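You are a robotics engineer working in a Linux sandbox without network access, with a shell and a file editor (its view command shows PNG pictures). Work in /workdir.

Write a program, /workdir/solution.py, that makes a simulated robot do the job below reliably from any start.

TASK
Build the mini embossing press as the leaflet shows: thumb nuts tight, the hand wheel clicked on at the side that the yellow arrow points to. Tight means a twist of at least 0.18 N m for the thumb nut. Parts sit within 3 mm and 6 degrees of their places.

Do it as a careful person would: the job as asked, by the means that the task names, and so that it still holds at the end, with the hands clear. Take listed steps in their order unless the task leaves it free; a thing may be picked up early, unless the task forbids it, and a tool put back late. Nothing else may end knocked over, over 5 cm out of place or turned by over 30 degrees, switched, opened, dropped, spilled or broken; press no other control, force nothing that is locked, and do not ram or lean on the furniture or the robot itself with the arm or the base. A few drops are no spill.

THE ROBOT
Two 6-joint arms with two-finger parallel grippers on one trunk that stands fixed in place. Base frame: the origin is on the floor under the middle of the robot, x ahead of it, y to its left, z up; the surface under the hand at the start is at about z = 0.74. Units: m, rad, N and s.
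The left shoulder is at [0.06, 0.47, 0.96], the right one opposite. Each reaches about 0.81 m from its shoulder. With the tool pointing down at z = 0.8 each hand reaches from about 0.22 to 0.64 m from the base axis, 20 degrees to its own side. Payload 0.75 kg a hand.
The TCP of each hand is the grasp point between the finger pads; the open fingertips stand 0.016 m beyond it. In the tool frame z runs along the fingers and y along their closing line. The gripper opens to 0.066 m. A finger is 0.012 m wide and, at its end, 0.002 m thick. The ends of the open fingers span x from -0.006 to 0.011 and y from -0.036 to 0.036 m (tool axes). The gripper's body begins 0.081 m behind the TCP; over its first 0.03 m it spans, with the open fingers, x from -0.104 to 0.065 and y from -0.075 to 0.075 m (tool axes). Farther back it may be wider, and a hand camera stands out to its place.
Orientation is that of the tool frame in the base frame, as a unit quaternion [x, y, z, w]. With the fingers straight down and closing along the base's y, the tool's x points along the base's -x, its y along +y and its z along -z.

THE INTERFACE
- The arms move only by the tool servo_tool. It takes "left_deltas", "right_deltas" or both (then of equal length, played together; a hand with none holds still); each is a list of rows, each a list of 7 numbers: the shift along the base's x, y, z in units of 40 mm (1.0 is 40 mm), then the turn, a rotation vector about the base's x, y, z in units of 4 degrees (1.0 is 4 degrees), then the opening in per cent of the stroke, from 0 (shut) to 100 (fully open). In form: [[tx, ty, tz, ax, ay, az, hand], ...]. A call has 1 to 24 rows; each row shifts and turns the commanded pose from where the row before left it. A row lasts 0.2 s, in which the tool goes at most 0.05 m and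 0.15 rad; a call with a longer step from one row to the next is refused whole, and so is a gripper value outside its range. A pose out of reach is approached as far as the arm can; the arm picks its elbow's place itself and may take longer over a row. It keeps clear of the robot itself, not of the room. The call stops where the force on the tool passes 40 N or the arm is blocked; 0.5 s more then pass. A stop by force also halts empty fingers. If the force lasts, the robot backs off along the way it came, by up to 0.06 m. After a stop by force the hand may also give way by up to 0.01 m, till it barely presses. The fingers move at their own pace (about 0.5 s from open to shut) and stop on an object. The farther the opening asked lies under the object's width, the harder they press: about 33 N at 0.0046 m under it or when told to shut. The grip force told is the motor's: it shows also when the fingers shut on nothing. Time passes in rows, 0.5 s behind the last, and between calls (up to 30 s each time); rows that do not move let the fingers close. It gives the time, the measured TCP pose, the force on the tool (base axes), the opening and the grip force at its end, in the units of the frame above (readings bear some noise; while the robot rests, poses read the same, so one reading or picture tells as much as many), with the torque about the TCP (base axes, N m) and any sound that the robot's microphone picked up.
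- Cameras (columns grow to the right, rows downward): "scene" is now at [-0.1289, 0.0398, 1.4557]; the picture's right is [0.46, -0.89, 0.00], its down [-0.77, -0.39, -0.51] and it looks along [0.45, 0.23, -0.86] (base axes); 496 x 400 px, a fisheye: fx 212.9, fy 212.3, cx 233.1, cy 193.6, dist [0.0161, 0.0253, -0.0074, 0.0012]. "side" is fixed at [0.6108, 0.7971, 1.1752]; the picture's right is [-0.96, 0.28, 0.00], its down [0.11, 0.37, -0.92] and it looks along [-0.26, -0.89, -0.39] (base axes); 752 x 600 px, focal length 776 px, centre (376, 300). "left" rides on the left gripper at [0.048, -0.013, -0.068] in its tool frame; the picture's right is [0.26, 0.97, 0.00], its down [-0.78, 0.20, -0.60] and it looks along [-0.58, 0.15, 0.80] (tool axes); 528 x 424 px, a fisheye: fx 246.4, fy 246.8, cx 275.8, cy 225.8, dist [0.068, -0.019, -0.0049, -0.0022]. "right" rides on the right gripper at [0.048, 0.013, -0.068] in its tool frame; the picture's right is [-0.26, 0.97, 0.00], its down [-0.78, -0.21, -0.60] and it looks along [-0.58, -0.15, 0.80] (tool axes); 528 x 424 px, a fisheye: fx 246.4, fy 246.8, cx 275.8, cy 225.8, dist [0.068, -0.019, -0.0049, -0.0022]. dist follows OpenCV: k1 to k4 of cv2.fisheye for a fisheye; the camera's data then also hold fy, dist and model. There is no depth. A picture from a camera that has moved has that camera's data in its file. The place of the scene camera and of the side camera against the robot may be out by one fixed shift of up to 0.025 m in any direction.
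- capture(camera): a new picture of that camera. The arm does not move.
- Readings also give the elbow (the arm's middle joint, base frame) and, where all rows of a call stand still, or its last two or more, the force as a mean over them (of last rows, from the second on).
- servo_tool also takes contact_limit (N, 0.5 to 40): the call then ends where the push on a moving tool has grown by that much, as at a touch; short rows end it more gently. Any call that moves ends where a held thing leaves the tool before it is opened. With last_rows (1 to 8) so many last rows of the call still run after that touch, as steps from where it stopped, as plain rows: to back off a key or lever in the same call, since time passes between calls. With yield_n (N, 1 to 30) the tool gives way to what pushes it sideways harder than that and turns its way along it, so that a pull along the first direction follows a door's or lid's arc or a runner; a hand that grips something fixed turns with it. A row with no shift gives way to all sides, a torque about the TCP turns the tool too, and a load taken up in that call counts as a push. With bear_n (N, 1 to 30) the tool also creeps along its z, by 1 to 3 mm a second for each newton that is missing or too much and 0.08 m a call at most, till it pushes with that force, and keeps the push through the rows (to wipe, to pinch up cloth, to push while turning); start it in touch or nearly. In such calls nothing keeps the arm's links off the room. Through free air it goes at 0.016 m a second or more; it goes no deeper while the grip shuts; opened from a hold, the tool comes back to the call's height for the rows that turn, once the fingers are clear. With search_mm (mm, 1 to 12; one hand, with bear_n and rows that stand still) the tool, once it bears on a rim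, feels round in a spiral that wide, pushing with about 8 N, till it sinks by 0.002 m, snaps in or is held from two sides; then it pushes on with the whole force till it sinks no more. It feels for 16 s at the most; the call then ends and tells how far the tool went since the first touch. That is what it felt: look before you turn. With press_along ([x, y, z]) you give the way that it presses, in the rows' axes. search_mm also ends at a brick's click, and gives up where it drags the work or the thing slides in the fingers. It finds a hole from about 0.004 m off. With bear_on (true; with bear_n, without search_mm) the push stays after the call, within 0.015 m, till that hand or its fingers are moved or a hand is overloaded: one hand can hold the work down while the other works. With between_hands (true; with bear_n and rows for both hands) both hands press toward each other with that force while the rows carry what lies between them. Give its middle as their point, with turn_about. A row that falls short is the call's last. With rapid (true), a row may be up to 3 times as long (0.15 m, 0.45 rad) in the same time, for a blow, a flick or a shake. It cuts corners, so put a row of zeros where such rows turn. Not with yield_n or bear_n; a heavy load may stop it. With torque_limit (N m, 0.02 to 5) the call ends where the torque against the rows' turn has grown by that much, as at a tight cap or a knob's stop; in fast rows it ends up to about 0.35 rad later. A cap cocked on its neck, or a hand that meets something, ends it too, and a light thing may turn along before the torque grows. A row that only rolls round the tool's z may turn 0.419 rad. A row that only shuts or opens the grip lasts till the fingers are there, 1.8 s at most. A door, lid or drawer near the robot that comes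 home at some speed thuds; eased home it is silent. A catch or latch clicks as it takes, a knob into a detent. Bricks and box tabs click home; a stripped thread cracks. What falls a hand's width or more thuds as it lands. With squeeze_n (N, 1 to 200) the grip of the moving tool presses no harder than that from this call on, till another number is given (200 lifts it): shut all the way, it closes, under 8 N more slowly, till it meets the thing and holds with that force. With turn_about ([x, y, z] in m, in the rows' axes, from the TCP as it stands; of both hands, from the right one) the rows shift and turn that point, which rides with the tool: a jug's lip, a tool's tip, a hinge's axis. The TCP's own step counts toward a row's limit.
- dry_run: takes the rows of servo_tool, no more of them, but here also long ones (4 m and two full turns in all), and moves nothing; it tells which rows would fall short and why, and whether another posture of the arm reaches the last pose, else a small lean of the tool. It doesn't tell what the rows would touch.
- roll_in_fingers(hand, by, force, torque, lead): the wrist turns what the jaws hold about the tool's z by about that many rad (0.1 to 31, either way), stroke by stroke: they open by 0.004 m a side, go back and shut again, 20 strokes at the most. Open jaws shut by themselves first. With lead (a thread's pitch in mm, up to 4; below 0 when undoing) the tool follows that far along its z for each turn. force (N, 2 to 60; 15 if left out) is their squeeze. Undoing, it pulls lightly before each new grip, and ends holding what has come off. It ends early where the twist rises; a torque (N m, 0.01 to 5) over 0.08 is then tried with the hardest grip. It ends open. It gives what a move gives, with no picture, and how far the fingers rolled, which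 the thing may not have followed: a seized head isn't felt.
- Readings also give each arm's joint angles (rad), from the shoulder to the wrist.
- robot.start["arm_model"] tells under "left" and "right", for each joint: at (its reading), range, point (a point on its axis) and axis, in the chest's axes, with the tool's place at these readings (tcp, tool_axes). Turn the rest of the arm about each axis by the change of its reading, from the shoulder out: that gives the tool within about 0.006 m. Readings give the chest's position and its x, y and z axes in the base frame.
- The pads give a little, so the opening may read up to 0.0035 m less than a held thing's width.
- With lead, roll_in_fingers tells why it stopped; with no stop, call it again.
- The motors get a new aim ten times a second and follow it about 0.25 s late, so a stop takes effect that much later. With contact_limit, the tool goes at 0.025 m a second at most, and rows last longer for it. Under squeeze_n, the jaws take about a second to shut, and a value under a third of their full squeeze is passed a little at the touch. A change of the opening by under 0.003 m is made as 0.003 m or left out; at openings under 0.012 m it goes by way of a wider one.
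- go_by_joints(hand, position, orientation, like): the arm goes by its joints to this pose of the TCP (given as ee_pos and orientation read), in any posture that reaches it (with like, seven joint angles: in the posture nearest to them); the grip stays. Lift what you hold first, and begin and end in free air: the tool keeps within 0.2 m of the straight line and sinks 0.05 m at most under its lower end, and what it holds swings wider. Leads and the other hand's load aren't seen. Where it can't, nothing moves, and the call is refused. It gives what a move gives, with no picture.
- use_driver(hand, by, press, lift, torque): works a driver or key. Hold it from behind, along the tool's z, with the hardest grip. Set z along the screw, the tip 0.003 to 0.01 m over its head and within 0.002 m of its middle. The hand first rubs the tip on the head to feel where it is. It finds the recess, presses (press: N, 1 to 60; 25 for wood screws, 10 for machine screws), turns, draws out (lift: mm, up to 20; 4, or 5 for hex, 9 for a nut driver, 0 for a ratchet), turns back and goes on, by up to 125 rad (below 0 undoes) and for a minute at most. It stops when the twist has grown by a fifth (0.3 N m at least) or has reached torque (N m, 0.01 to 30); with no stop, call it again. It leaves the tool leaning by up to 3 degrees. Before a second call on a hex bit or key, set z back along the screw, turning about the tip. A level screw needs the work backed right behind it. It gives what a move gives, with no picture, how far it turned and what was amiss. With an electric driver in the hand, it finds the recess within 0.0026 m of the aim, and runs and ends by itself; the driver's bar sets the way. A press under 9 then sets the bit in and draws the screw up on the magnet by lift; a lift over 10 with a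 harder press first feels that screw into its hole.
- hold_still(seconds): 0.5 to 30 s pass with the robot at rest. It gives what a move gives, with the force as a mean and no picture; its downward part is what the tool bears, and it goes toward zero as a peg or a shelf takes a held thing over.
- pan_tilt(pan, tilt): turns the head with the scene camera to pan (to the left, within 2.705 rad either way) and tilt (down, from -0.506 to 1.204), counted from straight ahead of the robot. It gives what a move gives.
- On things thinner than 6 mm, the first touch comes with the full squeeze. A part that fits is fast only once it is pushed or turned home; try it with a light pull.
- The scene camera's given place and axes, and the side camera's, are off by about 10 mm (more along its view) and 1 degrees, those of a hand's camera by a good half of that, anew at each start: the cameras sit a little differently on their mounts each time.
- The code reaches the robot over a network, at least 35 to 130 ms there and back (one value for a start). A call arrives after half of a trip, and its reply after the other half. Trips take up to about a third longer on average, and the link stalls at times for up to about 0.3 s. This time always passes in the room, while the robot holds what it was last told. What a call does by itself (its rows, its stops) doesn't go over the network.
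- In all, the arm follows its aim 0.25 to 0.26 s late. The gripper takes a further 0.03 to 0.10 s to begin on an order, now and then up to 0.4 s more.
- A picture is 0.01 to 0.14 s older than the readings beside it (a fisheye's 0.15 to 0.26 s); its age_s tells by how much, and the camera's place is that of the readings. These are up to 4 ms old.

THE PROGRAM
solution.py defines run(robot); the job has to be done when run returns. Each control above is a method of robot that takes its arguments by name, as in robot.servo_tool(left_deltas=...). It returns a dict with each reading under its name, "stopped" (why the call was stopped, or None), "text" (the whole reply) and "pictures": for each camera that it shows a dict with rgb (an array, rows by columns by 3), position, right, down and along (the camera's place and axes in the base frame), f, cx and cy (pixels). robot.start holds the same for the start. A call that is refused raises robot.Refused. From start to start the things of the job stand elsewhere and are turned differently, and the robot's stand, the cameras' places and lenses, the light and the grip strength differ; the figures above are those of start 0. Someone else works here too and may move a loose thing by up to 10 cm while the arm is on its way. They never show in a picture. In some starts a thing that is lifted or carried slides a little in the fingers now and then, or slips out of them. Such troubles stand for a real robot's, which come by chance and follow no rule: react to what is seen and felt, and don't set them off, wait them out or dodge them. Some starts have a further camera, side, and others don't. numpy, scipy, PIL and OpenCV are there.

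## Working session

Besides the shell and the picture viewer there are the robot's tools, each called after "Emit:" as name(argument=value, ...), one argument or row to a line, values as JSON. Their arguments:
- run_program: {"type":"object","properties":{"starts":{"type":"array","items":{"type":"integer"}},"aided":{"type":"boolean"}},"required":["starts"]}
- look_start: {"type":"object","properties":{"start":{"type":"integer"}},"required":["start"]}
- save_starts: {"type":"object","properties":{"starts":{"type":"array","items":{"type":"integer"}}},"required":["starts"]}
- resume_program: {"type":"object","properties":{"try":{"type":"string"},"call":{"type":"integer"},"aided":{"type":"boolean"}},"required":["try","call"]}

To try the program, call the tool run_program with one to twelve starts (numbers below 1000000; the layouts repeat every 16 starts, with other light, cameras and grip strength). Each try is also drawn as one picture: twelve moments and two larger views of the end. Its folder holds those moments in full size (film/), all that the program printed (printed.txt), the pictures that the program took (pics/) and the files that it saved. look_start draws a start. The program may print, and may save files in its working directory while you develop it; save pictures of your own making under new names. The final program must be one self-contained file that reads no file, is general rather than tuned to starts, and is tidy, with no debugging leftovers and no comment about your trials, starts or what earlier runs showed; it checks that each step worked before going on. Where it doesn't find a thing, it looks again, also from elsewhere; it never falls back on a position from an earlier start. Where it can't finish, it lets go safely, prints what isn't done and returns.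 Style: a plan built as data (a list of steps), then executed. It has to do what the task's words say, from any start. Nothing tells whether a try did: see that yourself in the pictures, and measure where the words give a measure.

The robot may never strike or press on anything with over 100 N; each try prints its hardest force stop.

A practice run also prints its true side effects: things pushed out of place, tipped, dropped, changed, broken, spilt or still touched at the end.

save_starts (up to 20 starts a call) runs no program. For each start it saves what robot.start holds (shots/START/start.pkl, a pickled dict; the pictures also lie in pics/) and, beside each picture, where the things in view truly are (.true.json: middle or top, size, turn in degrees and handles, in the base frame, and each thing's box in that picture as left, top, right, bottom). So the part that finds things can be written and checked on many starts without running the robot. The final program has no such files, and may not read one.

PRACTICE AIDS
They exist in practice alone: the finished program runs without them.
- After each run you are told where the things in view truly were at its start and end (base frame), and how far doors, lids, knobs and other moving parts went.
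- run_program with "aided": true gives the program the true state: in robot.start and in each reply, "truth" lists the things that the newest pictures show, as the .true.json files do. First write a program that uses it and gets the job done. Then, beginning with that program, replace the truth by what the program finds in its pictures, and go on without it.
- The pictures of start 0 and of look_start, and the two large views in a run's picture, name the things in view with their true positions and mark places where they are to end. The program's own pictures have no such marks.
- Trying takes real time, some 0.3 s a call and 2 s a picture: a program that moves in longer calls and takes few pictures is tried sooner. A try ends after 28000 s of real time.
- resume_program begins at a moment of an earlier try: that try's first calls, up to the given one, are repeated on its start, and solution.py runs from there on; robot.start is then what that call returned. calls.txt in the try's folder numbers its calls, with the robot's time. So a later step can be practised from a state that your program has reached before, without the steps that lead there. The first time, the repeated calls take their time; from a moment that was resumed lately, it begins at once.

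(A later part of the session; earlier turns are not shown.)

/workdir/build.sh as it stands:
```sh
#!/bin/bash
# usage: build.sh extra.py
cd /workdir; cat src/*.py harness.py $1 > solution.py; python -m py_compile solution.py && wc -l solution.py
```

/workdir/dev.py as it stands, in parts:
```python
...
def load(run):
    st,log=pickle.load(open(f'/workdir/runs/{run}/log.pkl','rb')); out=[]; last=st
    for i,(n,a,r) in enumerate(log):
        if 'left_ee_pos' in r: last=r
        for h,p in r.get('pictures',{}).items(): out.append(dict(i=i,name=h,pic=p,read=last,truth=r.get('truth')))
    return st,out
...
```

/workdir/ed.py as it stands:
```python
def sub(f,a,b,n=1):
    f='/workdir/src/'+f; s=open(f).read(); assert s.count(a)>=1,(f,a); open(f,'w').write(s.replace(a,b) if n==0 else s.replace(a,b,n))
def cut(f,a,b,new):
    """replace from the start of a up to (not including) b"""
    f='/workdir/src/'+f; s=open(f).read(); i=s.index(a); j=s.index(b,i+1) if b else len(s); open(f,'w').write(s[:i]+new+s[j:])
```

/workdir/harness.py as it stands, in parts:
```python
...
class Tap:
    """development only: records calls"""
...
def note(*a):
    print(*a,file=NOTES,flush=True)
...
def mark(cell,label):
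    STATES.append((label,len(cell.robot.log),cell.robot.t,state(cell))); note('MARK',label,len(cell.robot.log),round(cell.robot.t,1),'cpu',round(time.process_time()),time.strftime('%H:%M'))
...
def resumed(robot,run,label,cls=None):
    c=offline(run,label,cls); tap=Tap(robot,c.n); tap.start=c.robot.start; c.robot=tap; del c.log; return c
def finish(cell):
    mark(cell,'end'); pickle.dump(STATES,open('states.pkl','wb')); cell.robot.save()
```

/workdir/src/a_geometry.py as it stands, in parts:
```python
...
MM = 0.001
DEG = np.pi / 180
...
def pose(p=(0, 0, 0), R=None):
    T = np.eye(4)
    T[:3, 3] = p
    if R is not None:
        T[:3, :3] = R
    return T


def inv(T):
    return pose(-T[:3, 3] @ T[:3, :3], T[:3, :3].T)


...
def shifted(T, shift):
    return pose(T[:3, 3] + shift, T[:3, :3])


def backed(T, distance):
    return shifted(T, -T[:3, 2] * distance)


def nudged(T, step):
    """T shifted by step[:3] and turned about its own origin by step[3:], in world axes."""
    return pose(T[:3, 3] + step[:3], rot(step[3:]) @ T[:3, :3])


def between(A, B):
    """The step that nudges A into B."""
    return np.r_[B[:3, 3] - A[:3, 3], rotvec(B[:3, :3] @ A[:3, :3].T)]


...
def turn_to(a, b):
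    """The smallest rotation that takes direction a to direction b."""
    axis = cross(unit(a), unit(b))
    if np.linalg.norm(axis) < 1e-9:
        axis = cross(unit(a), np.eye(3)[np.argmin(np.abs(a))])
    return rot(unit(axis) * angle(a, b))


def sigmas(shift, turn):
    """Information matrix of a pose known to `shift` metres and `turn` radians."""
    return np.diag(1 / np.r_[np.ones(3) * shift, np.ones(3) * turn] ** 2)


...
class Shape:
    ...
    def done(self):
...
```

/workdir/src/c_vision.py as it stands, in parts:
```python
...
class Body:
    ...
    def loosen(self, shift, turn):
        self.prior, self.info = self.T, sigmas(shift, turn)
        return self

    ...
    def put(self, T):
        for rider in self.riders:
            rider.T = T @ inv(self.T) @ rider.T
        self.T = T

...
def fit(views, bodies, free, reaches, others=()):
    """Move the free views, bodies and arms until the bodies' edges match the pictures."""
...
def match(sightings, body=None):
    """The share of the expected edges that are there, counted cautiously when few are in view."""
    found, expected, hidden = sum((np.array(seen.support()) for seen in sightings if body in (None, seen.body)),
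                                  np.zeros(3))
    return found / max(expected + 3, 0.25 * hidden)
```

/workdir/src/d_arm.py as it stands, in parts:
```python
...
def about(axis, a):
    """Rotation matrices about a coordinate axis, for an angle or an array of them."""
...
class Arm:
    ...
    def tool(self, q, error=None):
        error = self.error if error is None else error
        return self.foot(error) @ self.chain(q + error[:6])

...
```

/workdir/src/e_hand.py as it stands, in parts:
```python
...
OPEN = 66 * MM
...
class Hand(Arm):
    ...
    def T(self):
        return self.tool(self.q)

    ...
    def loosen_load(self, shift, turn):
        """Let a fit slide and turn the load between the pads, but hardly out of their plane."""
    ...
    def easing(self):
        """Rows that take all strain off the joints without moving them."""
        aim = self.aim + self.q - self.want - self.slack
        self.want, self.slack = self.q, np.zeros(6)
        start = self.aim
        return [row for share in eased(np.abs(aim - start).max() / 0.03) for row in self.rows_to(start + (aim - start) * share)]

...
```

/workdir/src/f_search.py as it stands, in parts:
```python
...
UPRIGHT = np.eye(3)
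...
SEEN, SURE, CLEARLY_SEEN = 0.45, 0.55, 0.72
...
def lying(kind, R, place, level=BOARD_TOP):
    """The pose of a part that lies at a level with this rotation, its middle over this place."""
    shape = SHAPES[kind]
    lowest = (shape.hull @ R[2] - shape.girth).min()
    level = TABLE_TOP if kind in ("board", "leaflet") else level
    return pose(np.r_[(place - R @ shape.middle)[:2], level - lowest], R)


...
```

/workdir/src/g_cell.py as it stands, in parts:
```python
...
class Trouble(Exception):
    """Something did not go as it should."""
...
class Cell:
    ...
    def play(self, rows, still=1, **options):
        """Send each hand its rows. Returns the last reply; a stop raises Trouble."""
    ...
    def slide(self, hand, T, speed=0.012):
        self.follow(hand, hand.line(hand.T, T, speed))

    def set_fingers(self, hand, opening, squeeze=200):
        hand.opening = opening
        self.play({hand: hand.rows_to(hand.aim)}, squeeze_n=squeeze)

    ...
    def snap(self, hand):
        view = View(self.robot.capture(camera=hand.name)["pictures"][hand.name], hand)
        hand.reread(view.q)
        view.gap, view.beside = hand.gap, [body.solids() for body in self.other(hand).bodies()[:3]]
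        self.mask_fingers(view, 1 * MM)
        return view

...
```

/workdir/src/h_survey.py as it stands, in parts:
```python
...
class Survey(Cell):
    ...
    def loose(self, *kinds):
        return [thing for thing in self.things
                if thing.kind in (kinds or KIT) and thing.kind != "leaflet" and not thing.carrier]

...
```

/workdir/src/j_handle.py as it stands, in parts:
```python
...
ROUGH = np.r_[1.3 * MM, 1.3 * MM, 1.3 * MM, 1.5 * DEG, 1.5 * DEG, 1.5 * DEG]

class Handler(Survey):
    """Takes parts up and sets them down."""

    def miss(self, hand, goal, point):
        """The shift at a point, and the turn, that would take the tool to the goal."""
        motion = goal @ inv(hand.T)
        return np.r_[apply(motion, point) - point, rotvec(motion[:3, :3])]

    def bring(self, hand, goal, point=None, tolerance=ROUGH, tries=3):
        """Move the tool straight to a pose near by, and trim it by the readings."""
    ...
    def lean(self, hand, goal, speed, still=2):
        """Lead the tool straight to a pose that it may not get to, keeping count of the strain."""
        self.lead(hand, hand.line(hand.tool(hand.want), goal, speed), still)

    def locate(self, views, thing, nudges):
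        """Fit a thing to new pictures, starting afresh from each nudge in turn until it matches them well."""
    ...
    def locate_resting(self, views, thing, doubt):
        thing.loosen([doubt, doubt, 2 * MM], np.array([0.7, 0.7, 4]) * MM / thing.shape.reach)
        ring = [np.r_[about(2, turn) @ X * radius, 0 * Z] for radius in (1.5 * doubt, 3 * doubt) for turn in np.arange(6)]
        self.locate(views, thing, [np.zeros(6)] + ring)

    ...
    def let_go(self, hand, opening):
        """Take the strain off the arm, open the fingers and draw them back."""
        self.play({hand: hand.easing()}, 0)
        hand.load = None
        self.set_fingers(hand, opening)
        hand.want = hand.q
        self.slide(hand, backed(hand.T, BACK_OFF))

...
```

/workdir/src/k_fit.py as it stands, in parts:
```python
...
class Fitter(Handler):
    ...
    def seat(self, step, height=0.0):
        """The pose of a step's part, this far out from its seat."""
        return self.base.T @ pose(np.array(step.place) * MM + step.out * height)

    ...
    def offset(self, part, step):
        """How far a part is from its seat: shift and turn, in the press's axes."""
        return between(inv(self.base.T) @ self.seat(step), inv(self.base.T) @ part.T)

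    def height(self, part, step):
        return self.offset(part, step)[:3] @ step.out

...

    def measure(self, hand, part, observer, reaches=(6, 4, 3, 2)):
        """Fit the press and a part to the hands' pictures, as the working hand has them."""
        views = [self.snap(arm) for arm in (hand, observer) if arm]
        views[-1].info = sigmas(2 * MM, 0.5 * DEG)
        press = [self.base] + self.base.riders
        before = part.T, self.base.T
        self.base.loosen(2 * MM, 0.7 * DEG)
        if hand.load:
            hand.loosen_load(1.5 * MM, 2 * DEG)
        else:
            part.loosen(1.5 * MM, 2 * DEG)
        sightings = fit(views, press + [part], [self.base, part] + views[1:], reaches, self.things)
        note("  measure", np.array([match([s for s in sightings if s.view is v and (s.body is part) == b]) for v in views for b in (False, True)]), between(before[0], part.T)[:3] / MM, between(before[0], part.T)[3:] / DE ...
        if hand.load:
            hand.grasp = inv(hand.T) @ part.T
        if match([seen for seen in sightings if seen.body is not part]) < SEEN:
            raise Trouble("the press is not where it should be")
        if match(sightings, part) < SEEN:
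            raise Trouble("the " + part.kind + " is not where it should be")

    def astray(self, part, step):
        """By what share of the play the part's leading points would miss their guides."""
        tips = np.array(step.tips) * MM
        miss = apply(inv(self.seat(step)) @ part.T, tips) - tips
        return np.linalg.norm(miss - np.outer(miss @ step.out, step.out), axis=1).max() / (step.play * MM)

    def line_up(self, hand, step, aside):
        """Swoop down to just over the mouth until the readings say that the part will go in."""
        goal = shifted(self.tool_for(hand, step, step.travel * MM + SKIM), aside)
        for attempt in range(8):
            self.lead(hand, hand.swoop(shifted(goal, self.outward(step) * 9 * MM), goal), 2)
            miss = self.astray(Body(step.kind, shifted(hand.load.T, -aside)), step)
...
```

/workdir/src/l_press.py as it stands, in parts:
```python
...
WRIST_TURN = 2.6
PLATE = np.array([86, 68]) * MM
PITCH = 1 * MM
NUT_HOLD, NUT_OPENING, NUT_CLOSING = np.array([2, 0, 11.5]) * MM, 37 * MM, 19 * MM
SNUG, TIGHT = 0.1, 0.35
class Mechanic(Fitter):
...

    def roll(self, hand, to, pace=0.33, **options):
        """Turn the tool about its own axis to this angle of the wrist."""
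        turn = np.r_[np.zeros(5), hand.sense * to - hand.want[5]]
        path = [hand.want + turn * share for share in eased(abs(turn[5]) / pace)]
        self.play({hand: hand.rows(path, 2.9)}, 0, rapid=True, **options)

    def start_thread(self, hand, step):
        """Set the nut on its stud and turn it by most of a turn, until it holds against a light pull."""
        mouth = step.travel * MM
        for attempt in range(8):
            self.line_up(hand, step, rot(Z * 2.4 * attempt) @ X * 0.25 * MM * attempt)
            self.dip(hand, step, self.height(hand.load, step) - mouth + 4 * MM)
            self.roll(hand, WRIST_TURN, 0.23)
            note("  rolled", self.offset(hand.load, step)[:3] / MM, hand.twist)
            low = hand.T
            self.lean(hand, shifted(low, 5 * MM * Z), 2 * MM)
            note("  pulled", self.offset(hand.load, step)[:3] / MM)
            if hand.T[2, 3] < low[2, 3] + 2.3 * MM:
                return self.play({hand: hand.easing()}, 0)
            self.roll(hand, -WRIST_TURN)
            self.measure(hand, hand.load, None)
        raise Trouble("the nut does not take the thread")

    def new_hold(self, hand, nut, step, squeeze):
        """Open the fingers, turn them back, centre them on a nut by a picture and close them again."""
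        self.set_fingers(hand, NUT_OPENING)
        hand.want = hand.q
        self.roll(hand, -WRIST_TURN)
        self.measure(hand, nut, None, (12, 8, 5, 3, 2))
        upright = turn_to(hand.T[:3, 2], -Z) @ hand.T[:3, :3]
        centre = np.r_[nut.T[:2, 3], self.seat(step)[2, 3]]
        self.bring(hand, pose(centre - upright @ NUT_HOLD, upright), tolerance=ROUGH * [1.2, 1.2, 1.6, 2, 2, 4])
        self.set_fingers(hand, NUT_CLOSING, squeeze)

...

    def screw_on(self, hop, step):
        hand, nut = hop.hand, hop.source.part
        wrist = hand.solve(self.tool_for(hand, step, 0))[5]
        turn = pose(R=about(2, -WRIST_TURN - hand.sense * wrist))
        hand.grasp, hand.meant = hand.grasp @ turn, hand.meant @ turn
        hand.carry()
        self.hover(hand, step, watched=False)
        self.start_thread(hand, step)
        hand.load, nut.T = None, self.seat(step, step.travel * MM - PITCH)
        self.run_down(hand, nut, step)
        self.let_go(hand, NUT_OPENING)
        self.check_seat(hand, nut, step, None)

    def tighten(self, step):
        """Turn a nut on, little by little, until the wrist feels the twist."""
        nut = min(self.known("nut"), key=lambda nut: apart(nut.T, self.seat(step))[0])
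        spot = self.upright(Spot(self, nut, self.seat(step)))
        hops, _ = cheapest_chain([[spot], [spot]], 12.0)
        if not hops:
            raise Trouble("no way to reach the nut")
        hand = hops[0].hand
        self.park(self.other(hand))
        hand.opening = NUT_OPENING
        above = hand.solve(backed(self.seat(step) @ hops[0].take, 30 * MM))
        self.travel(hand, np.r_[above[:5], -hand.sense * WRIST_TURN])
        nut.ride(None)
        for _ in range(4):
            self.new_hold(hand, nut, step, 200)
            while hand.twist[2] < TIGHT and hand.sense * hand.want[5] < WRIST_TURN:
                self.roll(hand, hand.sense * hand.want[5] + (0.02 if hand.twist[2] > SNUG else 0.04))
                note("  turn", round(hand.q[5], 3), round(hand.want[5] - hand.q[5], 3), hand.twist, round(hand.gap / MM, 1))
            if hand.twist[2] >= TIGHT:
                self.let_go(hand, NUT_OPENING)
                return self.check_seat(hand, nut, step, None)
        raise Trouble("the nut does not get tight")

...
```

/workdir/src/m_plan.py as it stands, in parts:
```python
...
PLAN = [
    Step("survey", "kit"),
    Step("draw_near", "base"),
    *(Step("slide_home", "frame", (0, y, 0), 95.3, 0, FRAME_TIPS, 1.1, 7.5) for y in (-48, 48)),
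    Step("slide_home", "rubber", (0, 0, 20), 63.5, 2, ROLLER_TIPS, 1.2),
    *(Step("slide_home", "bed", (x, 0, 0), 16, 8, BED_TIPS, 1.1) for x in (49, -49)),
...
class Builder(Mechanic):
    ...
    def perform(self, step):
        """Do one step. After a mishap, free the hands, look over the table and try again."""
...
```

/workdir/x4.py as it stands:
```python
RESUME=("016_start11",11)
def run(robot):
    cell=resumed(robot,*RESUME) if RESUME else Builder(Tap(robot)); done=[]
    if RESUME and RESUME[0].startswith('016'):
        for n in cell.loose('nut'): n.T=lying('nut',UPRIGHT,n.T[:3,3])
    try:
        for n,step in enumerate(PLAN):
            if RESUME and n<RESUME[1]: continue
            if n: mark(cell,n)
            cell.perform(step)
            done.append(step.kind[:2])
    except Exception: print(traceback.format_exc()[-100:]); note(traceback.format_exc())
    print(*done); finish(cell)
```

```bash
cd /workdir; cut -c1-150 runs/018_start11/notes.txt | grep -v "^  File\|^    " | sed 's/STOPPED.*(right hand)/STOP/' | head -130
```

```text
MARK 11 417 859.5 cpu 1 16:47
STEP nut (-27, -48, 95.5) ['right0'] 0.43 860 417
  locate nut 0.87 0.87 [-0.1  -0.07  0.49] [-1.    0.16  0.  ] False
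   trim [-0.62 -0.06 -0.33] [-0.11 -0.14  0.16]
  locate nut 0.84 0.84 [0.07 0.11 0.77] [-0.49 -0.92  0.02] False
   trim [-0.69  0.46  0.1 ] [-0.12  0.15 -0.13]
  gap 24.2 25.6
  locate nut 0.76 0.76 [ 0.12 -0.08 -0.02] [ 0.77 -0.27  0.02] False
  locate nut 0.77 0.77 [ 0.09  0.02 -0.01] [ 0.21 -1.22  0.  ] False
  measure [0.64 0.76] [ 0.03 -0.01  0.05] [ 0.01 -0.1   0.  ] [-0.11 -0.27 -0.83]
   trim [0.4  0.94 1.73] [ 0.3  -0.23 -0.14]
  measure [0.65 0.73] [ 0.33 -0.07  0.41] [-0.12  0.15 -0.01] [ 0.17  0.1  -0.04]
   swoop 1.84 [ 1.57  1.41 12.56] [ 0.75 -2.18 -0.34]
   swoop 0.46 [-0.58  0.5   9.37] [ 0.19 -2.11  0.02]
   dip [ 0.2  -0.31  6.36] [ 0.18 -2.11 -0.32]
  rolled [ 0.71 -0.09  4.85] [-0.11 -0.17  0.07]
  pulled [-1.8  -1.38  5.42]
  measure [0.66 0.77] [-0.93 -1.12 -0.43] [0.33 0.23 0.  ] [-1.68 -1.28 -0.19]
   trim [ 1.16 -0.31  0.08] [ 0.19 -0.1  -0.06]
  stroke 6.1 [ 0.23 -1.23  9.11] [ 0.11 -0.25  0.09] 24.2 2.59
  measure [0.68 0.71] [ 1.28 -0.22 -0.08] [ 0.32 -0.83  0.  ] [-0.43 -0.11 -0.26]
   trim [-2.5   2.89  2.21] [ 0.12 -0.15  0.  ]
   trim [ 3.72 -1.66  0.08] [ 0.38 -0.79 -1.16]
   trim [-0.78 -3.04 -0.29] [-0.38 -0.06 -0.93]
  stroke 5.2 [ 1.52 -1.64 11.11] [ 0.05 -0.07  0.08] 24.2 2.59
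  measure [0.66 0.73] [ 1.81 -0.63 -0.12] [0.66 0.54 0.  ] [-0.88  0.87  0.09]
   trim [-1.68  1.59  1.06] [ 0.33 -0.93 -0.  ]
   trim [ 0.66 -0.62  1.07] [ 0.38 -0.8  -0.44]
  stroke 4.2 [ 0.63 -3.67 10.88] [-0.11  0.07  0.06] 24.2 2.59
  measure [0.65 0.76] [ 1.98 -2.14  0.07] [ 0.52 -0.04  0.01] [ 0.82 -1.81 -0.23]
   trim [ 1.15 -1.94  0.37] [ 0.69 -1.01  0.  ]
   trim [-0.57  0.16  0.8 ] [ 0.63 -1.11 -0.15]
  stroke 3.6 [ 1.05 -1.19 10.47] [0.04 0.18 0.  ] 24.2 2.6
  measure [0.59 0.75] [ 1.62 -1.05 -0.12] [ 0.02  0.97 -0.01] [-0.05 -0.03  0.27]
   trim [-1.92  1.3   0.9 ] [ 0.8  -1.05  0.  ]
   trim [ 0.17 -0.42  0.89] [ 0.66 -1.34 -0.45]
  stroke 2.9 [-0.21 -1.28 11.51] [-0.18  0.03  0.05] 24.2 2.59
  measure [0.53 0.79] [ 0.56 -0.33  0.31] [-0.62  0.94 -0.  ] [-0.8  -0.75  0.04]
   trim [ 0.14 -2.02  0.66] [ 0.84 -1.25 -0.  ]
   trim [ 1.02 -0.34  0.47] [ 1.15 -1.64 -0.18]
  stroke 2.2 [ 0.83 -1.1  10.95] [-0.01  0.12  0.13] 24.2 2.58
  measure [0.6  0.76] [ 1.21 -0.18 -0.1 ] [ 0.89  0.56 -0.  ] [-0.38 -0.24  0.13]
   trim [-1.49  1.32  0.48] [ 1.16 -1.66 -0.  ]
   STOP: the torque grew by the amount asked; the commanded pose is now the measured one
  stroke 1.2 [-0.18  0.96 11.1 ] [-0.07  0.18 -0.05] 24.7 -2.19
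  measure [0.74 0.85] [1.3  0.03 0.8 ] [0.26 0.88 0.01] [ 0.48 -0.36 -0.33]
  seated [0.9  0.53 1.2 ] [0.16 0.92 0.04]
MARK 12 490 1031.3 cpu 4 16:54
STEP nut (27, -48, 95.5) ['right1'] 0.44 1031 490
  locate nut 0.87 0.87 [-0.42  0.27  1.3 ] [-0.57  0.1   0.  ] False
   trim [ 0.38 -0.06 -0.14] [-0.06 -0.1  -0.29]
  locate nut 0.84 0.84 [-0.15 -0.26 -0.22] [-0.9  -0.11  0.  ] False
   trim [ 0.01 -0.72 -0.82] [-0.47 -0.   -0.16]
  gap 24.4 25.6
  locate nut 0.76 0.76 [-0.19 -1.35 -1.79] [ 0.48 -0.19  0.01] False
  locate nut 0.79 0.79 [0.83 0.05 1.07] [-0.02 -0.61  0.  ] False
  measure [0.77 0.78] [0.09 0.   0.1 ] [ 0.03 -0.06  0.  ] [-0.25  0.04  0.36]
   trim [-2.9   0.65 -3.64] [0.22 1.88 1.1 ]
  measure [0.76 0.78] [ 0.07 -0.01  0.14] [-0.03  0.17 -0.  ] [ 0.01 -0.27  0.22]
   swoop 0.76 [-1.12 -0.16  8.28] [-0.16 -1.1   0.09]
   swoop 0.75 [ 0.85  0.05 10.18] [ 0.17 -0.96 -0.04]
   swoop 0.47 [0.47 0.01 9.89] [-0.05 -1.09 -0.03]
   dip [ 0.08 -0.11  5.69] [-0.05 -1.09 -0.03]
  rolled [-0.11  0.53  4.09] [-0.21 -0.02  0.08]
  pulled [-0.42  0.51  4.42]
  measure [0.72 0.79] [ 0.21  0.04 -0.76] [-0.37 -0.22 -0.  ] [-0.14  0.35  0.14]
   trim [ 0.   -2.75  0.07] [ 0.65 -3.11 -0.  ]
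   trim [-1.06  1.09 -0.03] [ 1.13 -3.27 -0.17]
   trim [-0.64  1.41 -0.39] [ 1.25 -3.38 -0.28]
  stroke 5.5 [-1.11 -0.29 14.63] [-0.16  0.12  0.04] 24.2 2.59
  measure [0.73 0.76] [-1.05 -1.39  0.17] [-0.43 -0.21  0.  ] [-1.06 -1.16  0.02]
   trim [ 0.28 -0.03 -2.14] [-0.44  1.22  0.07]
   trim [ 0.39 -0.04 -1.77] [-0.69  1.54  0.07]
  stroke 4.7 [-4.05 -3.92 13.44] [ 0.07 -0.07  0.02] 24.2 2.59
  measure [0.76 0.77] [-3.13 -3.59  0.02] [ 0.41 -0.44  0.01] [-0.96 -2.29  0.07]
   trim [-1.77 -3.8  -0.22] [-0.61  1.58 -0.  ]
   trim [ 0.42  1.24 -0.19] [ 0.19  0.57 -0.13]
  stroke 3.8 [-5.35 -7.41 12.61] [-0.17  0.28  0.03] 24.2 2.59
  measure [0.72 0.19] [ 1.71 -0.65  0.14] [ 0.79  0.73 -0.  ] [-2.36 -4.44 -0.12]
TROUBLE the nut is not where it should be 539     ~~~~~~~~~~~~~~~~~~~~~~~~~~^^^^^^^^^^^^^^^   File "solution.py", line 2159, in screw_on     self.run_
Traceback (most recent call last):
<run_path>.Trouble: the nut is not where it should be

MARK end 539 1145.8 cpu 7 16:57
```

```bash
cd /workdir && python - <<'E'
from ed import *
cut('l_press.py','    def new_hold(self','    def screw_on(','''    def leave_nut(self, hand, step):
        """Open the fingers round a nut that is on its stud. The press has gone wherever the hand took that nut."""
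        self.play({hand: hand.easing()}, 0)
        nut, hand.load = hand.load, None
        self.base.put(shifted(self.base.T, (nut.T - self.seat(step))[:3, 3] * [1, 1, 0]))
        nut.T = self.seat(step, np.clip(self.height(nut, step), 0, NUT_TRAVEL))
        self.set_fingers(hand, NUT_OPENING)
        hand.want = hand.q

    def new_hold(self, hand, nut, step, squeeze):
        """Turn the open fingers back, centre them on a nut by a picture, close them and bear down a little."""
        self.roll(hand, -WRIST_TURN)
        self.measure(hand, nut, None, (12, 8, 5, 3, 2))
        upright = turn_to(hand.T[:3, 2], -Z) @ hand.T[:3, :3]
        self.bring(hand, pose(nut.T[:3, 3] - upright @ NUT_HOLD, upright), tolerance=ROUGH * [1, 1, 1.3, 1, 1, 3])
        self.set_fingers(hand, NUT_CLOSING, squeeze)
        hand.load, hand.grasp = nut, inv(hand.T) @ nut.T
        hand.grasp[1, 3] = 0
        self.lean(hand, shifted(hand.tool(hand.want), -3 * MM * Z), 3 * MM, 0)

    def run_down(self, hand, nut, step):
        """Spin a nut down until it is snug, with a grip too light to harm the thread."""
        for _ in range(16):
            self.new_hold(hand, nut, step, 14)
            try:
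                self.roll(hand, WRIST_TURN, torque_limit=SNUG)
            except Trouble:
                pass
            snug = hand.sense * hand.q[5] < WRIST_TURN - 0.1 or hand.twist[2] > 2 * SNUG
            note("  stroke", self.offset(nut, step)[:3] / MM, hand.grasp[:3, 3] / MM, hand.twist, round(hand.gap / MM, 1), round(hand.q[5], 2))
            self.leave_nut(hand, step)
            if snug and self.height(nut, step) < 3 * MM:
                return

''')
sub('l_press.py','''                return self.play({hand: hand.easing()}, 0)
''','''                return
''')
sub('l_press.py','''        hand.load, nut.T = None, self.seat(step, step.travel * MM - PITCH)
        self.run_down(hand, nut, step)
        self.let_go(hand, NUT_OPENING)
''','''        self.leave_nut(hand, step)
        self.run_down(hand, nut, step)
        self.slide(hand, backed(hand.T, 25 * MM))
''')
sub('l_press.py','''            if hand.twist[2] >= TIGHT:
                self.let_go(hand, NUT_OPENING)
''','''            tight = hand.twist[2] >= TIGHT
            self.leave_nut(hand, step)
            if tight:
                self.slide(hand, backed(hand.T, 25 * MM))
''')
sub('l_press.py','PITCH = 1 * MM\n','NUT_TRAVEL = 7.3 * MM\n')
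sub('l_press.py','np.array([2, 0, 11.5])','np.array([1, 0, 11.5])')
sub('l_press.py','pace=0.33','pace=0.4')
E
cat >> harness.py <<'E'
def which(robot):
    import glob
    if robot.start.get('t',0)<1: return None
    best=(9e9,)
    for f in sorted(glob.glob('/workdir/runs/*/states.pkl'))[::-1]:
        try: S=pickle.load(open(f,'rb'))
        except Exception: continue
        for label,n,t,s in S:
            if label=='end' or abs(t-robot.start['t'])>5: continue
            d=sum(np.linalg.norm(h['told'][:3,3]-robot.start[h['name']+'_ee_pos']) for h in s['hands'])
            if d<best[0]-1e-6: best=(d,f.split('/')[-2],label)
    note('RESUME',best); return best[1:]
E
sed -i 's/^RESUME=.*//; s/^def run(robot):/def run(robot):\n    RESUME=which(robot)/; s/RESUME\[0\].startswith(.016.)/RESUME[1]<=11/' x4.py; ./build.sh x4.py; cat x4.py
```

```text
2343 solution.py

def run(robot):
    RESUME=which(robot)
    cell=resumed(robot,*RESUME) if RESUME else Builder(Tap(robot)); done=[]
    if RESUME and RESUME[1]<=11:
        for n in cell.loose('nut'): n.T=lying('nut',UPRIGHT,n.T[:3,3])
    try:
        for n,step in enumerate(PLAN):
            if RESUME and n<RESUME[1]: continue
            if n: mark(cell,n)
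            cell.perform(step)
            done.append(step.kind[:2])
    except Exception: print(traceback.format_exc()[-100:]); note(traceback.format_exc())
    print(*done); finish(cell)
```

Emit:
resume_program(
  try="016_start11",
  call=417,
)

```text
start 11: the program ran to its end; ended at 1373 s after 256 calls; force stops 0; side effects: none; picture: runs/019_start11/film.png
truly, at the start (base frame, m): side frame middle [0.485, 0.005, 0.788], turned -90.0 degrees; bearing block middle [0.342, 0.09, 0.761], turned 109.0 degrees; feed bed middle [0.417, 0.202, 0.766], turned 26.0 degrees; side frame middle [0.485, 0.063, 0.788], turned -90.0 degrees; bearing block middle [0.491, 0.206, 0.761], turned -161.0 degrees; feed bed middle [0.536, -0.412, 0.766], turned -49.0 degrees; rubber roller middle [0.299, 0.075, 0.765], turned 4.0 degrees; steel roller middle [0.299, -0.315, 0.765], turned 4.0 degrees; top bridge middle [0.485, -0.28, 0.774], turned -90.0 degrees; thumb nut middle [0.296, -0.064, 0.756], turned 51.0 degrees; thumb nut middle [0.279, -0.206, 0.756], turned -75.0 degrees; thumb nut middle [0.36, -0.282, 0.756], turned -166.0 degrees; thumb nut middle [0.418, -0.326, 0.756], turned 79.0 degrees; hand wheel middle [0.375, -0.389, 0.775], turned 14.0 degrees; press base middle [0.435, -0.12, 0.805], turned -90.0 degrees; grey project board middle [0.4, -0.12, 0.753], turned -90.0 degrees
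truly, at the end (base frame, m): side frame middle [0.421, -0.174, 0.804], turned -91.0 degrees; bearing block middle [0.421, -0.174, 0.803], turned 90.0 degrees; feed bed middle [0.373, -0.125, 0.782], turned -91.0 degrees; side frame middle [0.422, -0.078, 0.804], turned -91.0 degrees; bearing block middle [0.423, -0.078, 0.803], turned -91.0 degrees; feed bed middle [0.471, -0.126, 0.782], turned 89.0 degrees; rubber roller middle [0.422, -0.127, 0.785], turned -3.0 degrees; steel roller middle [0.421, -0.136, 0.822], turned -1.0 degrees; top bridge middle [0.421, -0.125, 0.851], turned 89.0 degrees; thumb nut middle [0.296, -0.064, 0.756], turned 51.0 degrees; thumb nut middle [0.396, -0.078, 0.86], turned 54.0 degrees; thumb nut middle [0.448, -0.174, 0.861], turned 174.0 degrees; thumb nut middle [0.394, -0.174, 0.861], turned 80.0 degrees; hand wheel middle [0.375, -0.389, 0.776], turned -171.0 degrees; press base middle [0.422, -0.126, 0.805], turned -91.0 degrees; grey project board middle [0.4, -0.12, 0.753], turned -90.0 degrees
uble("the press is not where it should be")
<run_path>.Trouble: the press is not where it should be

nu nu
```

```bash
cd /workdir; cut -c1-150 runs/019_start11/notes.txt | grep -v "^  File\|^    \|trim\|locate" | sed 's/STOPPED.*(right hand)/STOP/' | awk '/measure/{print $1,$2,$3; next}{print}' | tr '\n' ';' | sed 's/;  stroke/\n stroke/g; s/;MARK/\nMARK/g' | tr -s ' '
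```

```text
RESUME (np.float64(0.0005236067977499375), '018_start11', 11)
MARK 11 417 859.5 cpu 1 16:59;STEP nut (-27, -48, 95.5) ['right0'] 0.43 860 417; gap 23.9 25.6;measure [0.61 0.74];measure [0.61 0.73]; swoop 0.28 [-0.07 -0.3 9.77] [ 0.71 -2.8 -0.08]; dip [ 0.61 -0.18 5.97] [ 0.83 -2.9 -0.19]; rolled [0.62 0.29 4.66] [ 0.12 -0.02 0.04]; pulled [-1.37 -0.8 5.03];measure [0.63 0.81]
 stroke [0.79 0.6 4.96] [ 0.05 0. 12.14] [-0.14 0.14 0.06] 24.2 2.6;measure [0.5 0.79]
 stroke [0.91 0.52 3.12] [ 0.61 0. 12.97] [ 0.12 -0.23 0.08] 24.2 2.6;measure [0.6 0.81]
 stroke [1.01 0.32 3.05] [2.01 0. 9.96] [-0.09 -0.04 0.09] 24.2 2.59;measure [0.67 0.77]
 stroke [0.87 1.02 1.65] [ 0.52 0. 11.93] [ 0.07 -0.09 0.06] 24.2 2.59;measure [0.66 0.8
 stroke [0.89 1.12 0.28] [ 0.46 0. 11.6 ] [ 0.12 -0.11 0.04] 24.2 2.59;measure [0.64 0.77]
 stroke [ 1.15 1.19 -0.8 ] [ 0.89 0. 10.31] [-0.24 -0.05 0.15] 24.2 2.58;measure [0.61 0.76];STOP: the torque
 stroke [2.1 0.72 0.49] [1.94 0. 9.83] [-0.15 0.07 -0.06] 24.2 -2.52;measure [0.7 0.86]; seated [0.09 0.37 1.17] [0.29 0.45 0.4 ]
MARK 12 496 1027.2 cpu 5 17:06;STEP nut (27, -48, 95.5) ['right0'] 0.44 1027 496; gap 24.4 25.6;measure [0.72 0.78];measure [0.75 0.77]; swoop 2.09 [ 0.05 -2.68 7.94] [-0.21 -1.05 0.16]; swoop 0.36 [-0.02 0.46 9.44] [-0.09 -1.05 -0.08]; dip [ 0.44 -0.05 5.24] [-0.09 -1.05 -0.08]; rolled [-0.33 1.72 3.25] [-0.15 -0.02 0.07]; pulled [-0.64 1.58 3.59];measure [0.69 0.79]
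 stroke [-1.24 1.22 3.24] [ 2.05 0. 10.77] [-0.07 -0.03 0.08] 24.2 2.59;measure [0.72 0.83]
 stroke [-1.22 0.64 2.78] [ 1.03 0. 11.47] [-0.12 0.14 0.05] 24.2 2.58;measure [0.71 0.84]
 stroke [-1.36 0.61 1.68] [ 0.43 0. 13.24] [-0.19 0.11 0.05] 24.2 2.58;measure [0.69 0.84]
 stroke [-1.36 1.42 1.06] [ 1.69 0. 11.23] [ 0.15 -0.16 0.08] 24.2 2.59;measure [0.71 0.84]
 stroke [-1.1 1.1 -0.27] [ 0.76 0. 11.45] [ 0.08 -0.05 0.04] 24.2 2.59;measure [0.71 0.81]
 stroke [-1.01 1.28 -0.57] [ 2.66 0. 13.06] [-0.24 0.09 0.13] 24.4 2.58;measure [0.69 0.78];STOP: the torque
 stroke [-2.41 0.68 -1.49] [ 1.17 0. 12.73] [-0.2 0.09 -0.04] 24.4 -1.56;measure [0.49 0.86]; seated [-1.25 -2.13 -0.2 ] [1.16 0.18 0.34]
MARK 13 586 1205.6 cpu 8 17:13;STEP nut (-27, 48, 95.5) ['right1'] 0.46 1206 586; gap 24.4 25.6;measure [0.84 0.78];measure [0.83 0.78]; swoop 0.11 [-0.16 0.05 11.74] [ 0.62 -0.83 0.02]; dip [-0.42 1.19 5.73] [ 0.74 -0.81 -0.09]; rolled [-0. 1.16 4.35] [-0.28 -0.06 0.06]; pulled [-0.27 1.14 4.57];measure [0.79 0.79]
 stroke [0.04 2.31 1.79] [ 1.13 0. 10.14] [-0.22 0.08 0.06] 24.7 2.59;measure [0.79 0.75]
 stroke [1.21 1.51 1.05] [ 1.11 0. 11.75] [-0.07 -0.04 0.06] 24.7 2.59;measure [0.79 0.78]
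 stroke [0.94 3.19 0.62] [ 1.69 0. 11.63] [-0.21 0.02 0.09] 24.2 2.6;measure [0.75 0.81]
 stroke [0.77 0.28 2.02] [-0.04 0. 10.78] [-0.24 -0.01 0.07] 24.2 2.59;measure [0.76 0.77]
 stroke [0.74 0.63 0.52] [-1.09 0. 14.27] [-0.21 0.08 0.04] 24.2 2.6;measure [0.76 0.77]
 stroke [ 1.2 1.11 -0.18] [ 1.6 0. 10.28] [-0.26 0.02 0.08] 24.2 2.6;measure [0.73 0.79];STOP: the torque
 stroke [ 0.99 -5.57 -1.89] [ 0.75 0. 11.36] [-0.2 0.17 -0.06] 23.9 -0.68;measure [0.42 0.3;TROUBLE the press is not where it should be 673 return getattr(self, step.action)(hops[0], step) ~~~~~~~~~~~~~~~~~~~~~~~~~~^^^^^^^^^^^;Traceback (most recent call last):;<run_path>.Trouble: the press is not where it should be;
MARK end 673 1372.8 cpu 12 17:27;
```

```bash
cd /workdir && python - <<'E'
from ed import *
cut('l_press.py','    def leave_nut(self','    def new_hold(','''    def leave_nut(self, hand, nut, step, sunk=0.0):
        """Open the fingers round a nut that is on its stud."""
        self.play({hand: hand.easing()}, 0)
        hand.load, nut.T = None, self.seat(step, np.clip(self.height(nut, step) - sunk, 0, NUT_TRAVEL))
        self.set_fingers(hand, NUT_OPENING)
        hand.want = hand.q

''')
sub('l_press.py','''        hand.load, hand.grasp = nut, inv(hand.T) @ nut.T
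        hand.grasp[1, 3] = 0
''','')
sub('l_press.py','''self.offset(nut, step)[:3] / MM, hand.grasp[:3, 3] / MM,''','''self.offset(nut, step)[:3] / MM, (inv(hand.T) @ nut.T)[:3, 3] / MM,''')
sub('l_press.py','''            self.leave_nut(hand, step)
            if snug''','''            self.leave_nut(hand, nut, step, PITCH * (hand.sense * hand.q[5] + WRIST_TURN) / (2 * np.pi))
            if snug''')
sub('l_press.py','self.leave_nut(hand, step)','self.leave_nut(hand, nut, step)',0)
sub('l_press.py','NUT_TRAVEL = 7.3 * MM\n','NUT_TRAVEL, PITCH = 7.3 * MM, 1 * MM\n')
sub('l_press.py','''                self.roll(hand, WRIST_TURN, torque_limit=SNUG)''','''                self.roll(hand, WRIST_TURN, 0.4 if self.height(nut, step) > 1.8 * MM else 0.23, torque_limit=SNUG)''')
cut('k_fit.py','    def measure(self','    def astray(','''    def measure(self, hand, part, observer, reaches=(6, 4, 3, 2)):
        """Fit the press and a part to the hands' pictures, as the working hand has them.
        If they match badly, the press may have been pushed: start afresh from places round about."""
        views = [self.snap(arm) for arm in (hand, observer) if arm]
        views[-1].info = sigmas(2 * MM, 0.5 * DEG)
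        free, outcomes = [self.base, part] + views[1:], []
        before = [thing.T for thing in free]
        for nudge in ring(4 * MM):
            self.base.put(nudged(before[0], nudge))
            self.base.loosen(2 * MM, 0.7 * DEG)
            part.T = nudged(before[1], nudge * (not hand.load))
            if hand.load:
                hand.loosen_load(1.5 * MM, 2 * DEG)
            else:
                part.loosen(1.5 * MM, 2 * DEG)
            for view in views[1:]:
                view.T = before[2]
            sightings = fit(views, [self.base, part] + self.base.riders, free, reaches, self.things)
            matches = match([seen for seen in sightings if seen.body is not part]), match(sightings, part)
            outcomes.append((min(matches), self.base.T, part.T))
            if min(matches) > SURE:
                break
        quality, base, part.T = max(outcomes, key=lambda outcome: outcome[0])
        self.base.put(base)
        note("  measure", len(outcomes), round(quality, 2), np.array(matches), between(before[1], part.T)[:3] / MM, between(before[1], part.T)[3:] / DEG, between(before[0], self.base.T)[:3] / MM)
        if hand.load:
            hand.grasp = inv(hand.T) @ part.T
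        if quality < SEEN:
            raise Trouble("the " + part.kind + " is not where it should be on the press")

''')
sub('j_handle.py','''        ring = [np.r_[about(2, turn) @ X * radius, 0 * Z] for radius in (1.5 * doubt, 3 * doubt) for turn in np.arange(6)]
        self.locate(views, thing, [np.zeros(6)] + ring)''','''        self.locate(views, thing, ring(1.5 * doubt))''')
sub('j_handle.py','''class Handler(''','''def ring(size):
    """No nudge at all, then level nudges all round of this size and of twice this size."""
    return [np.zeros(6)] + [np.r_[about(2, turn) @ X * radius, 0 * Z] for radius in (size, 2 * size) for turn in range(6)]


class Handler(''')
E
cat > x7.py <<'E'
def run(robot):
    RESUME=which(robot)
    cell=resumed(robot,*RESUME) if RESUME else Builder(Tap(robot)); done=[]
    for n in cell.loose('nut'): n.T=lying('nut',UPRIGHT,n.T[:3,3])
    for n in (19,11,15):
        try:
            mark(cell,100+n)
            cell.perform(PLAN[n])
            done.append(n)
        except Exception:
            print(traceback.format_exc()[-100:]); note(traceback.format_exc())
            for h in cell.hands: cell.let_go(h,OPEN) if h.opening<h.gap else 0
    print(*done); finish(cell)
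E
sed -i "s/if label=='end' or abs/if label=='end' or label>=100 or abs/" harness.py; ./build.sh x7.py
```

```text
2352 solution.py
```

Emit:
resume_program(
  try="016_start11",
  call=417,
)

```text
start 11: the program ran to its end; ended at 994 s after 70 calls; force stops 1, the hardest at 55 N; side effects: none; picture: runs/020_start11/film.png
truly, at the start (base frame, m): side frame middle [0.485, 0.005, 0.788], turned -90.0 degrees; bearing block middle [0.342, 0.09, 0.761], turned 109.0 degrees; feed bed middle [0.417, 0.202, 0.766], turned 26.0 degrees; side frame middle [0.485, 0.063, 0.788], turned -90.0 degrees; bearing block middle [0.491, 0.206, 0.761], turned -161.0 degrees; feed bed middle [0.536, -0.412, 0.766], turned -49.0 degrees; rubber roller middle [0.299, 0.075, 0.765], turned 4.0 degrees; steel roller middle [0.299, -0.315, 0.765], turned 4.0 degrees; top bridge middle [0.485, -0.28, 0.774], turned -90.0 degrees; thumb nut middle [0.296, -0.064, 0.756], turned 51.0 degrees; thumb nut middle [0.279, -0.206, 0.756], turned -75.0 degrees; thumb nut middle [0.36, -0.282, 0.756], turned -166.0 degrees; thumb nut middle [0.418, -0.326, 0.756], turned 79.0 degrees; hand wheel middle [0.375, -0.389, 0.775], turned 14.0 degrees; press base middle [0.435, -0.12, 0.805], turned -90.0 degrees; grey project board middle [0.4, -0.12, 0.753], turned -90.0 degrees
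truly, at the end (base frame, m): side frame middle [0.422, -0.164, 0.804], turned -90.0 degrees; bearing block middle [0.422, -0.164, 0.803], turned 90.0 degrees; feed bed middle [0.373, -0.116, 0.782], turned -90.0 degrees; side frame middle [0.423, -0.067, 0.804], turned -90.0 degrees; bearing block middle [0.423, -0.068, 0.803], turned -90.0 degrees; feed bed middle [0.472, -0.116, 0.782], turned 90.0 degrees; rubber roller middle [0.422, -0.116, 0.785], turned 0.0 degrees; steel roller middle [0.422, -0.125, 0.823], turned 4.0 degrees; top bridge middle [0.422, -0.117, 0.852], turned 90.0 degrees; thumb nut middle [0.295, -0.056, 0.756], turned 51.0 degrees; thumb nut middle [0.278, -0.198, 0.756], turned -75.0 degrees; thumb nut middle [0.359, -0.274, 0.756], turned -166.0 degrees; thumb nut middle [0.417, -0.318, 0.756], turned 79.0 degrees; hand wheel middle [0.421, -0.192, 0.821], turned 175.0 degrees; press base middle [0.423, -0.116, 0.805], turned -90.0 degrees; grey project board middle [0.399, -0.112, 0.753], turned -90.0 degrees
   raise Trouble("the " + part.kind + " has been moved")
<run_path>.Trouble: the nut has been moved

ts limit at 55 N (the readings are from after the stop); the commanded pose is now the measured one

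19
```

```bash
cd /workdir; cut -c1-170 runs/020_start11/notes.txt | grep -v "^  File\|^    "
```

```text
RESUME (np.float64(0.0005236067977499375), '019_start11', 11)
MARK 119 417 859.5 cpu 1 17:30
STEP wheel (0, -64, 56.4) ['right16'] 0.25 860 417
  locate wheel 0.84 0.84 [-0.18  0.2   1.49] [0.02 0.   0.09] False
   trim [0.73 0.18 2.1 ] [-0.03 -0.22  0.4 ]
   trim [1.01 0.49 0.93] [ 0.25 -0.64 -0.05]
  locate wheel 0.81 0.81 [0.13 0.34 0.33] [-0.08 -0.   -0.04] False
   trim [-1.03 -1.03 -0.35] [0.17 0.06 0.01]
  gap 52.0 53.4
  locate wheel 0.7 0.69 [ 0.23 -1.37 -1.01] [0.84 0.05 0.05] True
  locate wheel 0.72 0.72 [0.26 0.27 0.41] [-0.   -0.    0.17] True
  observer 0.86
  measure 1 0.72 [0.78 0.72] [-0.02 -0.03 -0.05] [-0.    0.    0.01] [ 0.78 -0.12 -2.11]
   trim [-0.19 -0.28  0.93] [-0.12  0.05 -0.35]
  measure 1 0.74 [0.78 0.74] [-0.04 -0.05 -0.12] [-0.4  -0.01  0.1 ] [-0.31 -0.16 -0.17]
   swoop 0.77 [ -0.59 -15.35   0.49] [-0.14 -0.11 -0.06]
   swoop 1.18 [ -0.18 -14.23  -1.16] [ 0.02  0.23 -0.02]
   swoop 0.69 [ -0.33 -14.95   0.61] [-0.06  0.13 -0.09]
   dip [  1.   -11.06   0.14] [-0.21  0.3   0.  ]
  advance 18.2 [  0.05 -16.49  -0.87] [ 0.26 -0.35 -0.1 ]
  measure 1 0.75 [0.77 0.75] [0.09 0.11 0.17] [ 0.38  0.01 -0.05] [-0.1   0.17  0.19]
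   swoop 0.94 [  0.53 -15.28  -0.78] [-0.02 -0.12 -0.34]
   swoop 0.12 [  0.06 -14.87   0.11] [0.22 0.1  0.35]
   dip [  0.93 -10.88  -0.28] [0.02 0.24 0.04]
  advance 18.2 [ -0.12 -15.61  -1.02] [-0.14  0.06 -0.01]
  measure 1 0.73 [0.78 0.73] [-0.03 -0.14 -0.04] [-0.15 -0.    0.15] [ 0.22 -0.45 -0.39]
   swoop 0.83 [  0.46 -14.    -0.91] [-0.22 -0.19 -0.03]
   swoop 0.37 [ -0.25 -13.78   0.05] [-0.06 -0.03 -0.06]
   dip [  0.13 -11.3   -0.92] [-0.24  0.28 -0.22]
  advance 18.2 [ -0.44 -17.99  -0.83] [ 0.01  0.04 -0.15]
  measure 1 0.74 [0.78 0.74] [0.06 0.1  0.07] [ 0.17  0.   -0.06] [-0.06  0.3   0.07]
   swoop 1.5 [ -0.29 -15.1   -1.28] [0.19 0.17 0.19]
   swoop 0.71 [  0.83 -14.74   0.19] [-0.19 -0.18 -0.23]
   swoop 0.57 [  0.28 -14.4    0.71] [0.16 0.16 0.02]
   dip [ 0.53 -8.36  0.54] [ 0.25  0.07 -0.07]
  measure 1 0.69 [0.79 0.69] [0.17 0.06 0.06] [ 0.04  0.   -0.15] [-0.05  0.18 -0.  ]
  entered 3 [ 0.57 -8.28  0.6 ] [ 0.23  0.04 -0.34]
  advance 5.0 [ 0.54 -6.59  0.7 ] [-0.05 -0.3  -0.44]
  pushed 0 [ 0.43 -0.3   0.92] [-0.28 -0.22 -0.42] [-7.5, -6.1, 1.9] set()
  pushed 2 [0.85 0.85 0.98] [ 0.75  0.03 -0.58] [5.8, -3.6, -3.4] set()
  pushed 4 [0.54 1.26 1.91] [ 1.44  0.64 -1.45] [-0.4, -10.0, -4.2] set()
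   SOUND 466 heard: snap
  pushed 6 [0.53 3.33 2.7 ] [ 2.57  1.03 -2.13] [7.4, -9.9, -2.3] set()
  pushed 8 [-1.56 10.98  3.71] [ 4.22  1.44 -2.55] [7.9, -11.7, -1.8] set()
  measure 3 0.63 [0.67 0.63] [-0.15 -0.72 -0.9 ] [-2.33  0.02  0.65] [-1.08  6.65  0.9 ]
  eased [-1.78  3.91  1.46] [ 1.44  0.71 -2.52]
  measure 1 0.77 [0.77 0.83] [-2.39  3.97  1.3 ] [-0.36 -0.02 -1.35] [0.54 1.98 0.08]
  seated [-1.12  1.84  1.  ] [-0.17  0.38 -0.1 ]
MARK 111 475 964.3 cpu 6 17:33
STEP nut (-27, -48, 95.5) ['right0'] 0.43 964 475
  locate nut 0.85 0.85 [-1.93  7.6   1.8 ] [ 0.45 -0.29  0.01] True
TROUBLE the nut has been moved 479      self.take(hops[0])     ~~~~~~~~~^^^^^^^^^   File "solution.py", line 1822, in take     self.pinch(hop)     ~~~~~~~~~~^^^^^   File 
Traceback (most recent call last):
<run_path>.Trouble: the nut has been moved

MARK 115 482 983.2 cpu 7 17:34
  measure 1 0.59 [0.59 0.85] [-1.98  6.37 -1.61] [-1.14 -0.24 -0.  ] [-0.89  0.55 -0.4 ]
   STOPPED 487 stopped in row 10 (right hand): the force on the tool passed its limit at 55 N (the readings are from after the stop); the commanded pose is now the measur
TROUBLE stopped in row 10 (right hand): the force on the tool passed its limit at 55 N (the readings are from after the stop); the commanded pose is now the measured one 
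Traceback (most recent call last):
<run_path>.Trouble: stopped in row 10 (right hand): the force on the tool passed its limit at 55 N (the readings are from after the stop); the commanded pose is now the m

MARK end 487 994.1 cpu 7 17:34
```

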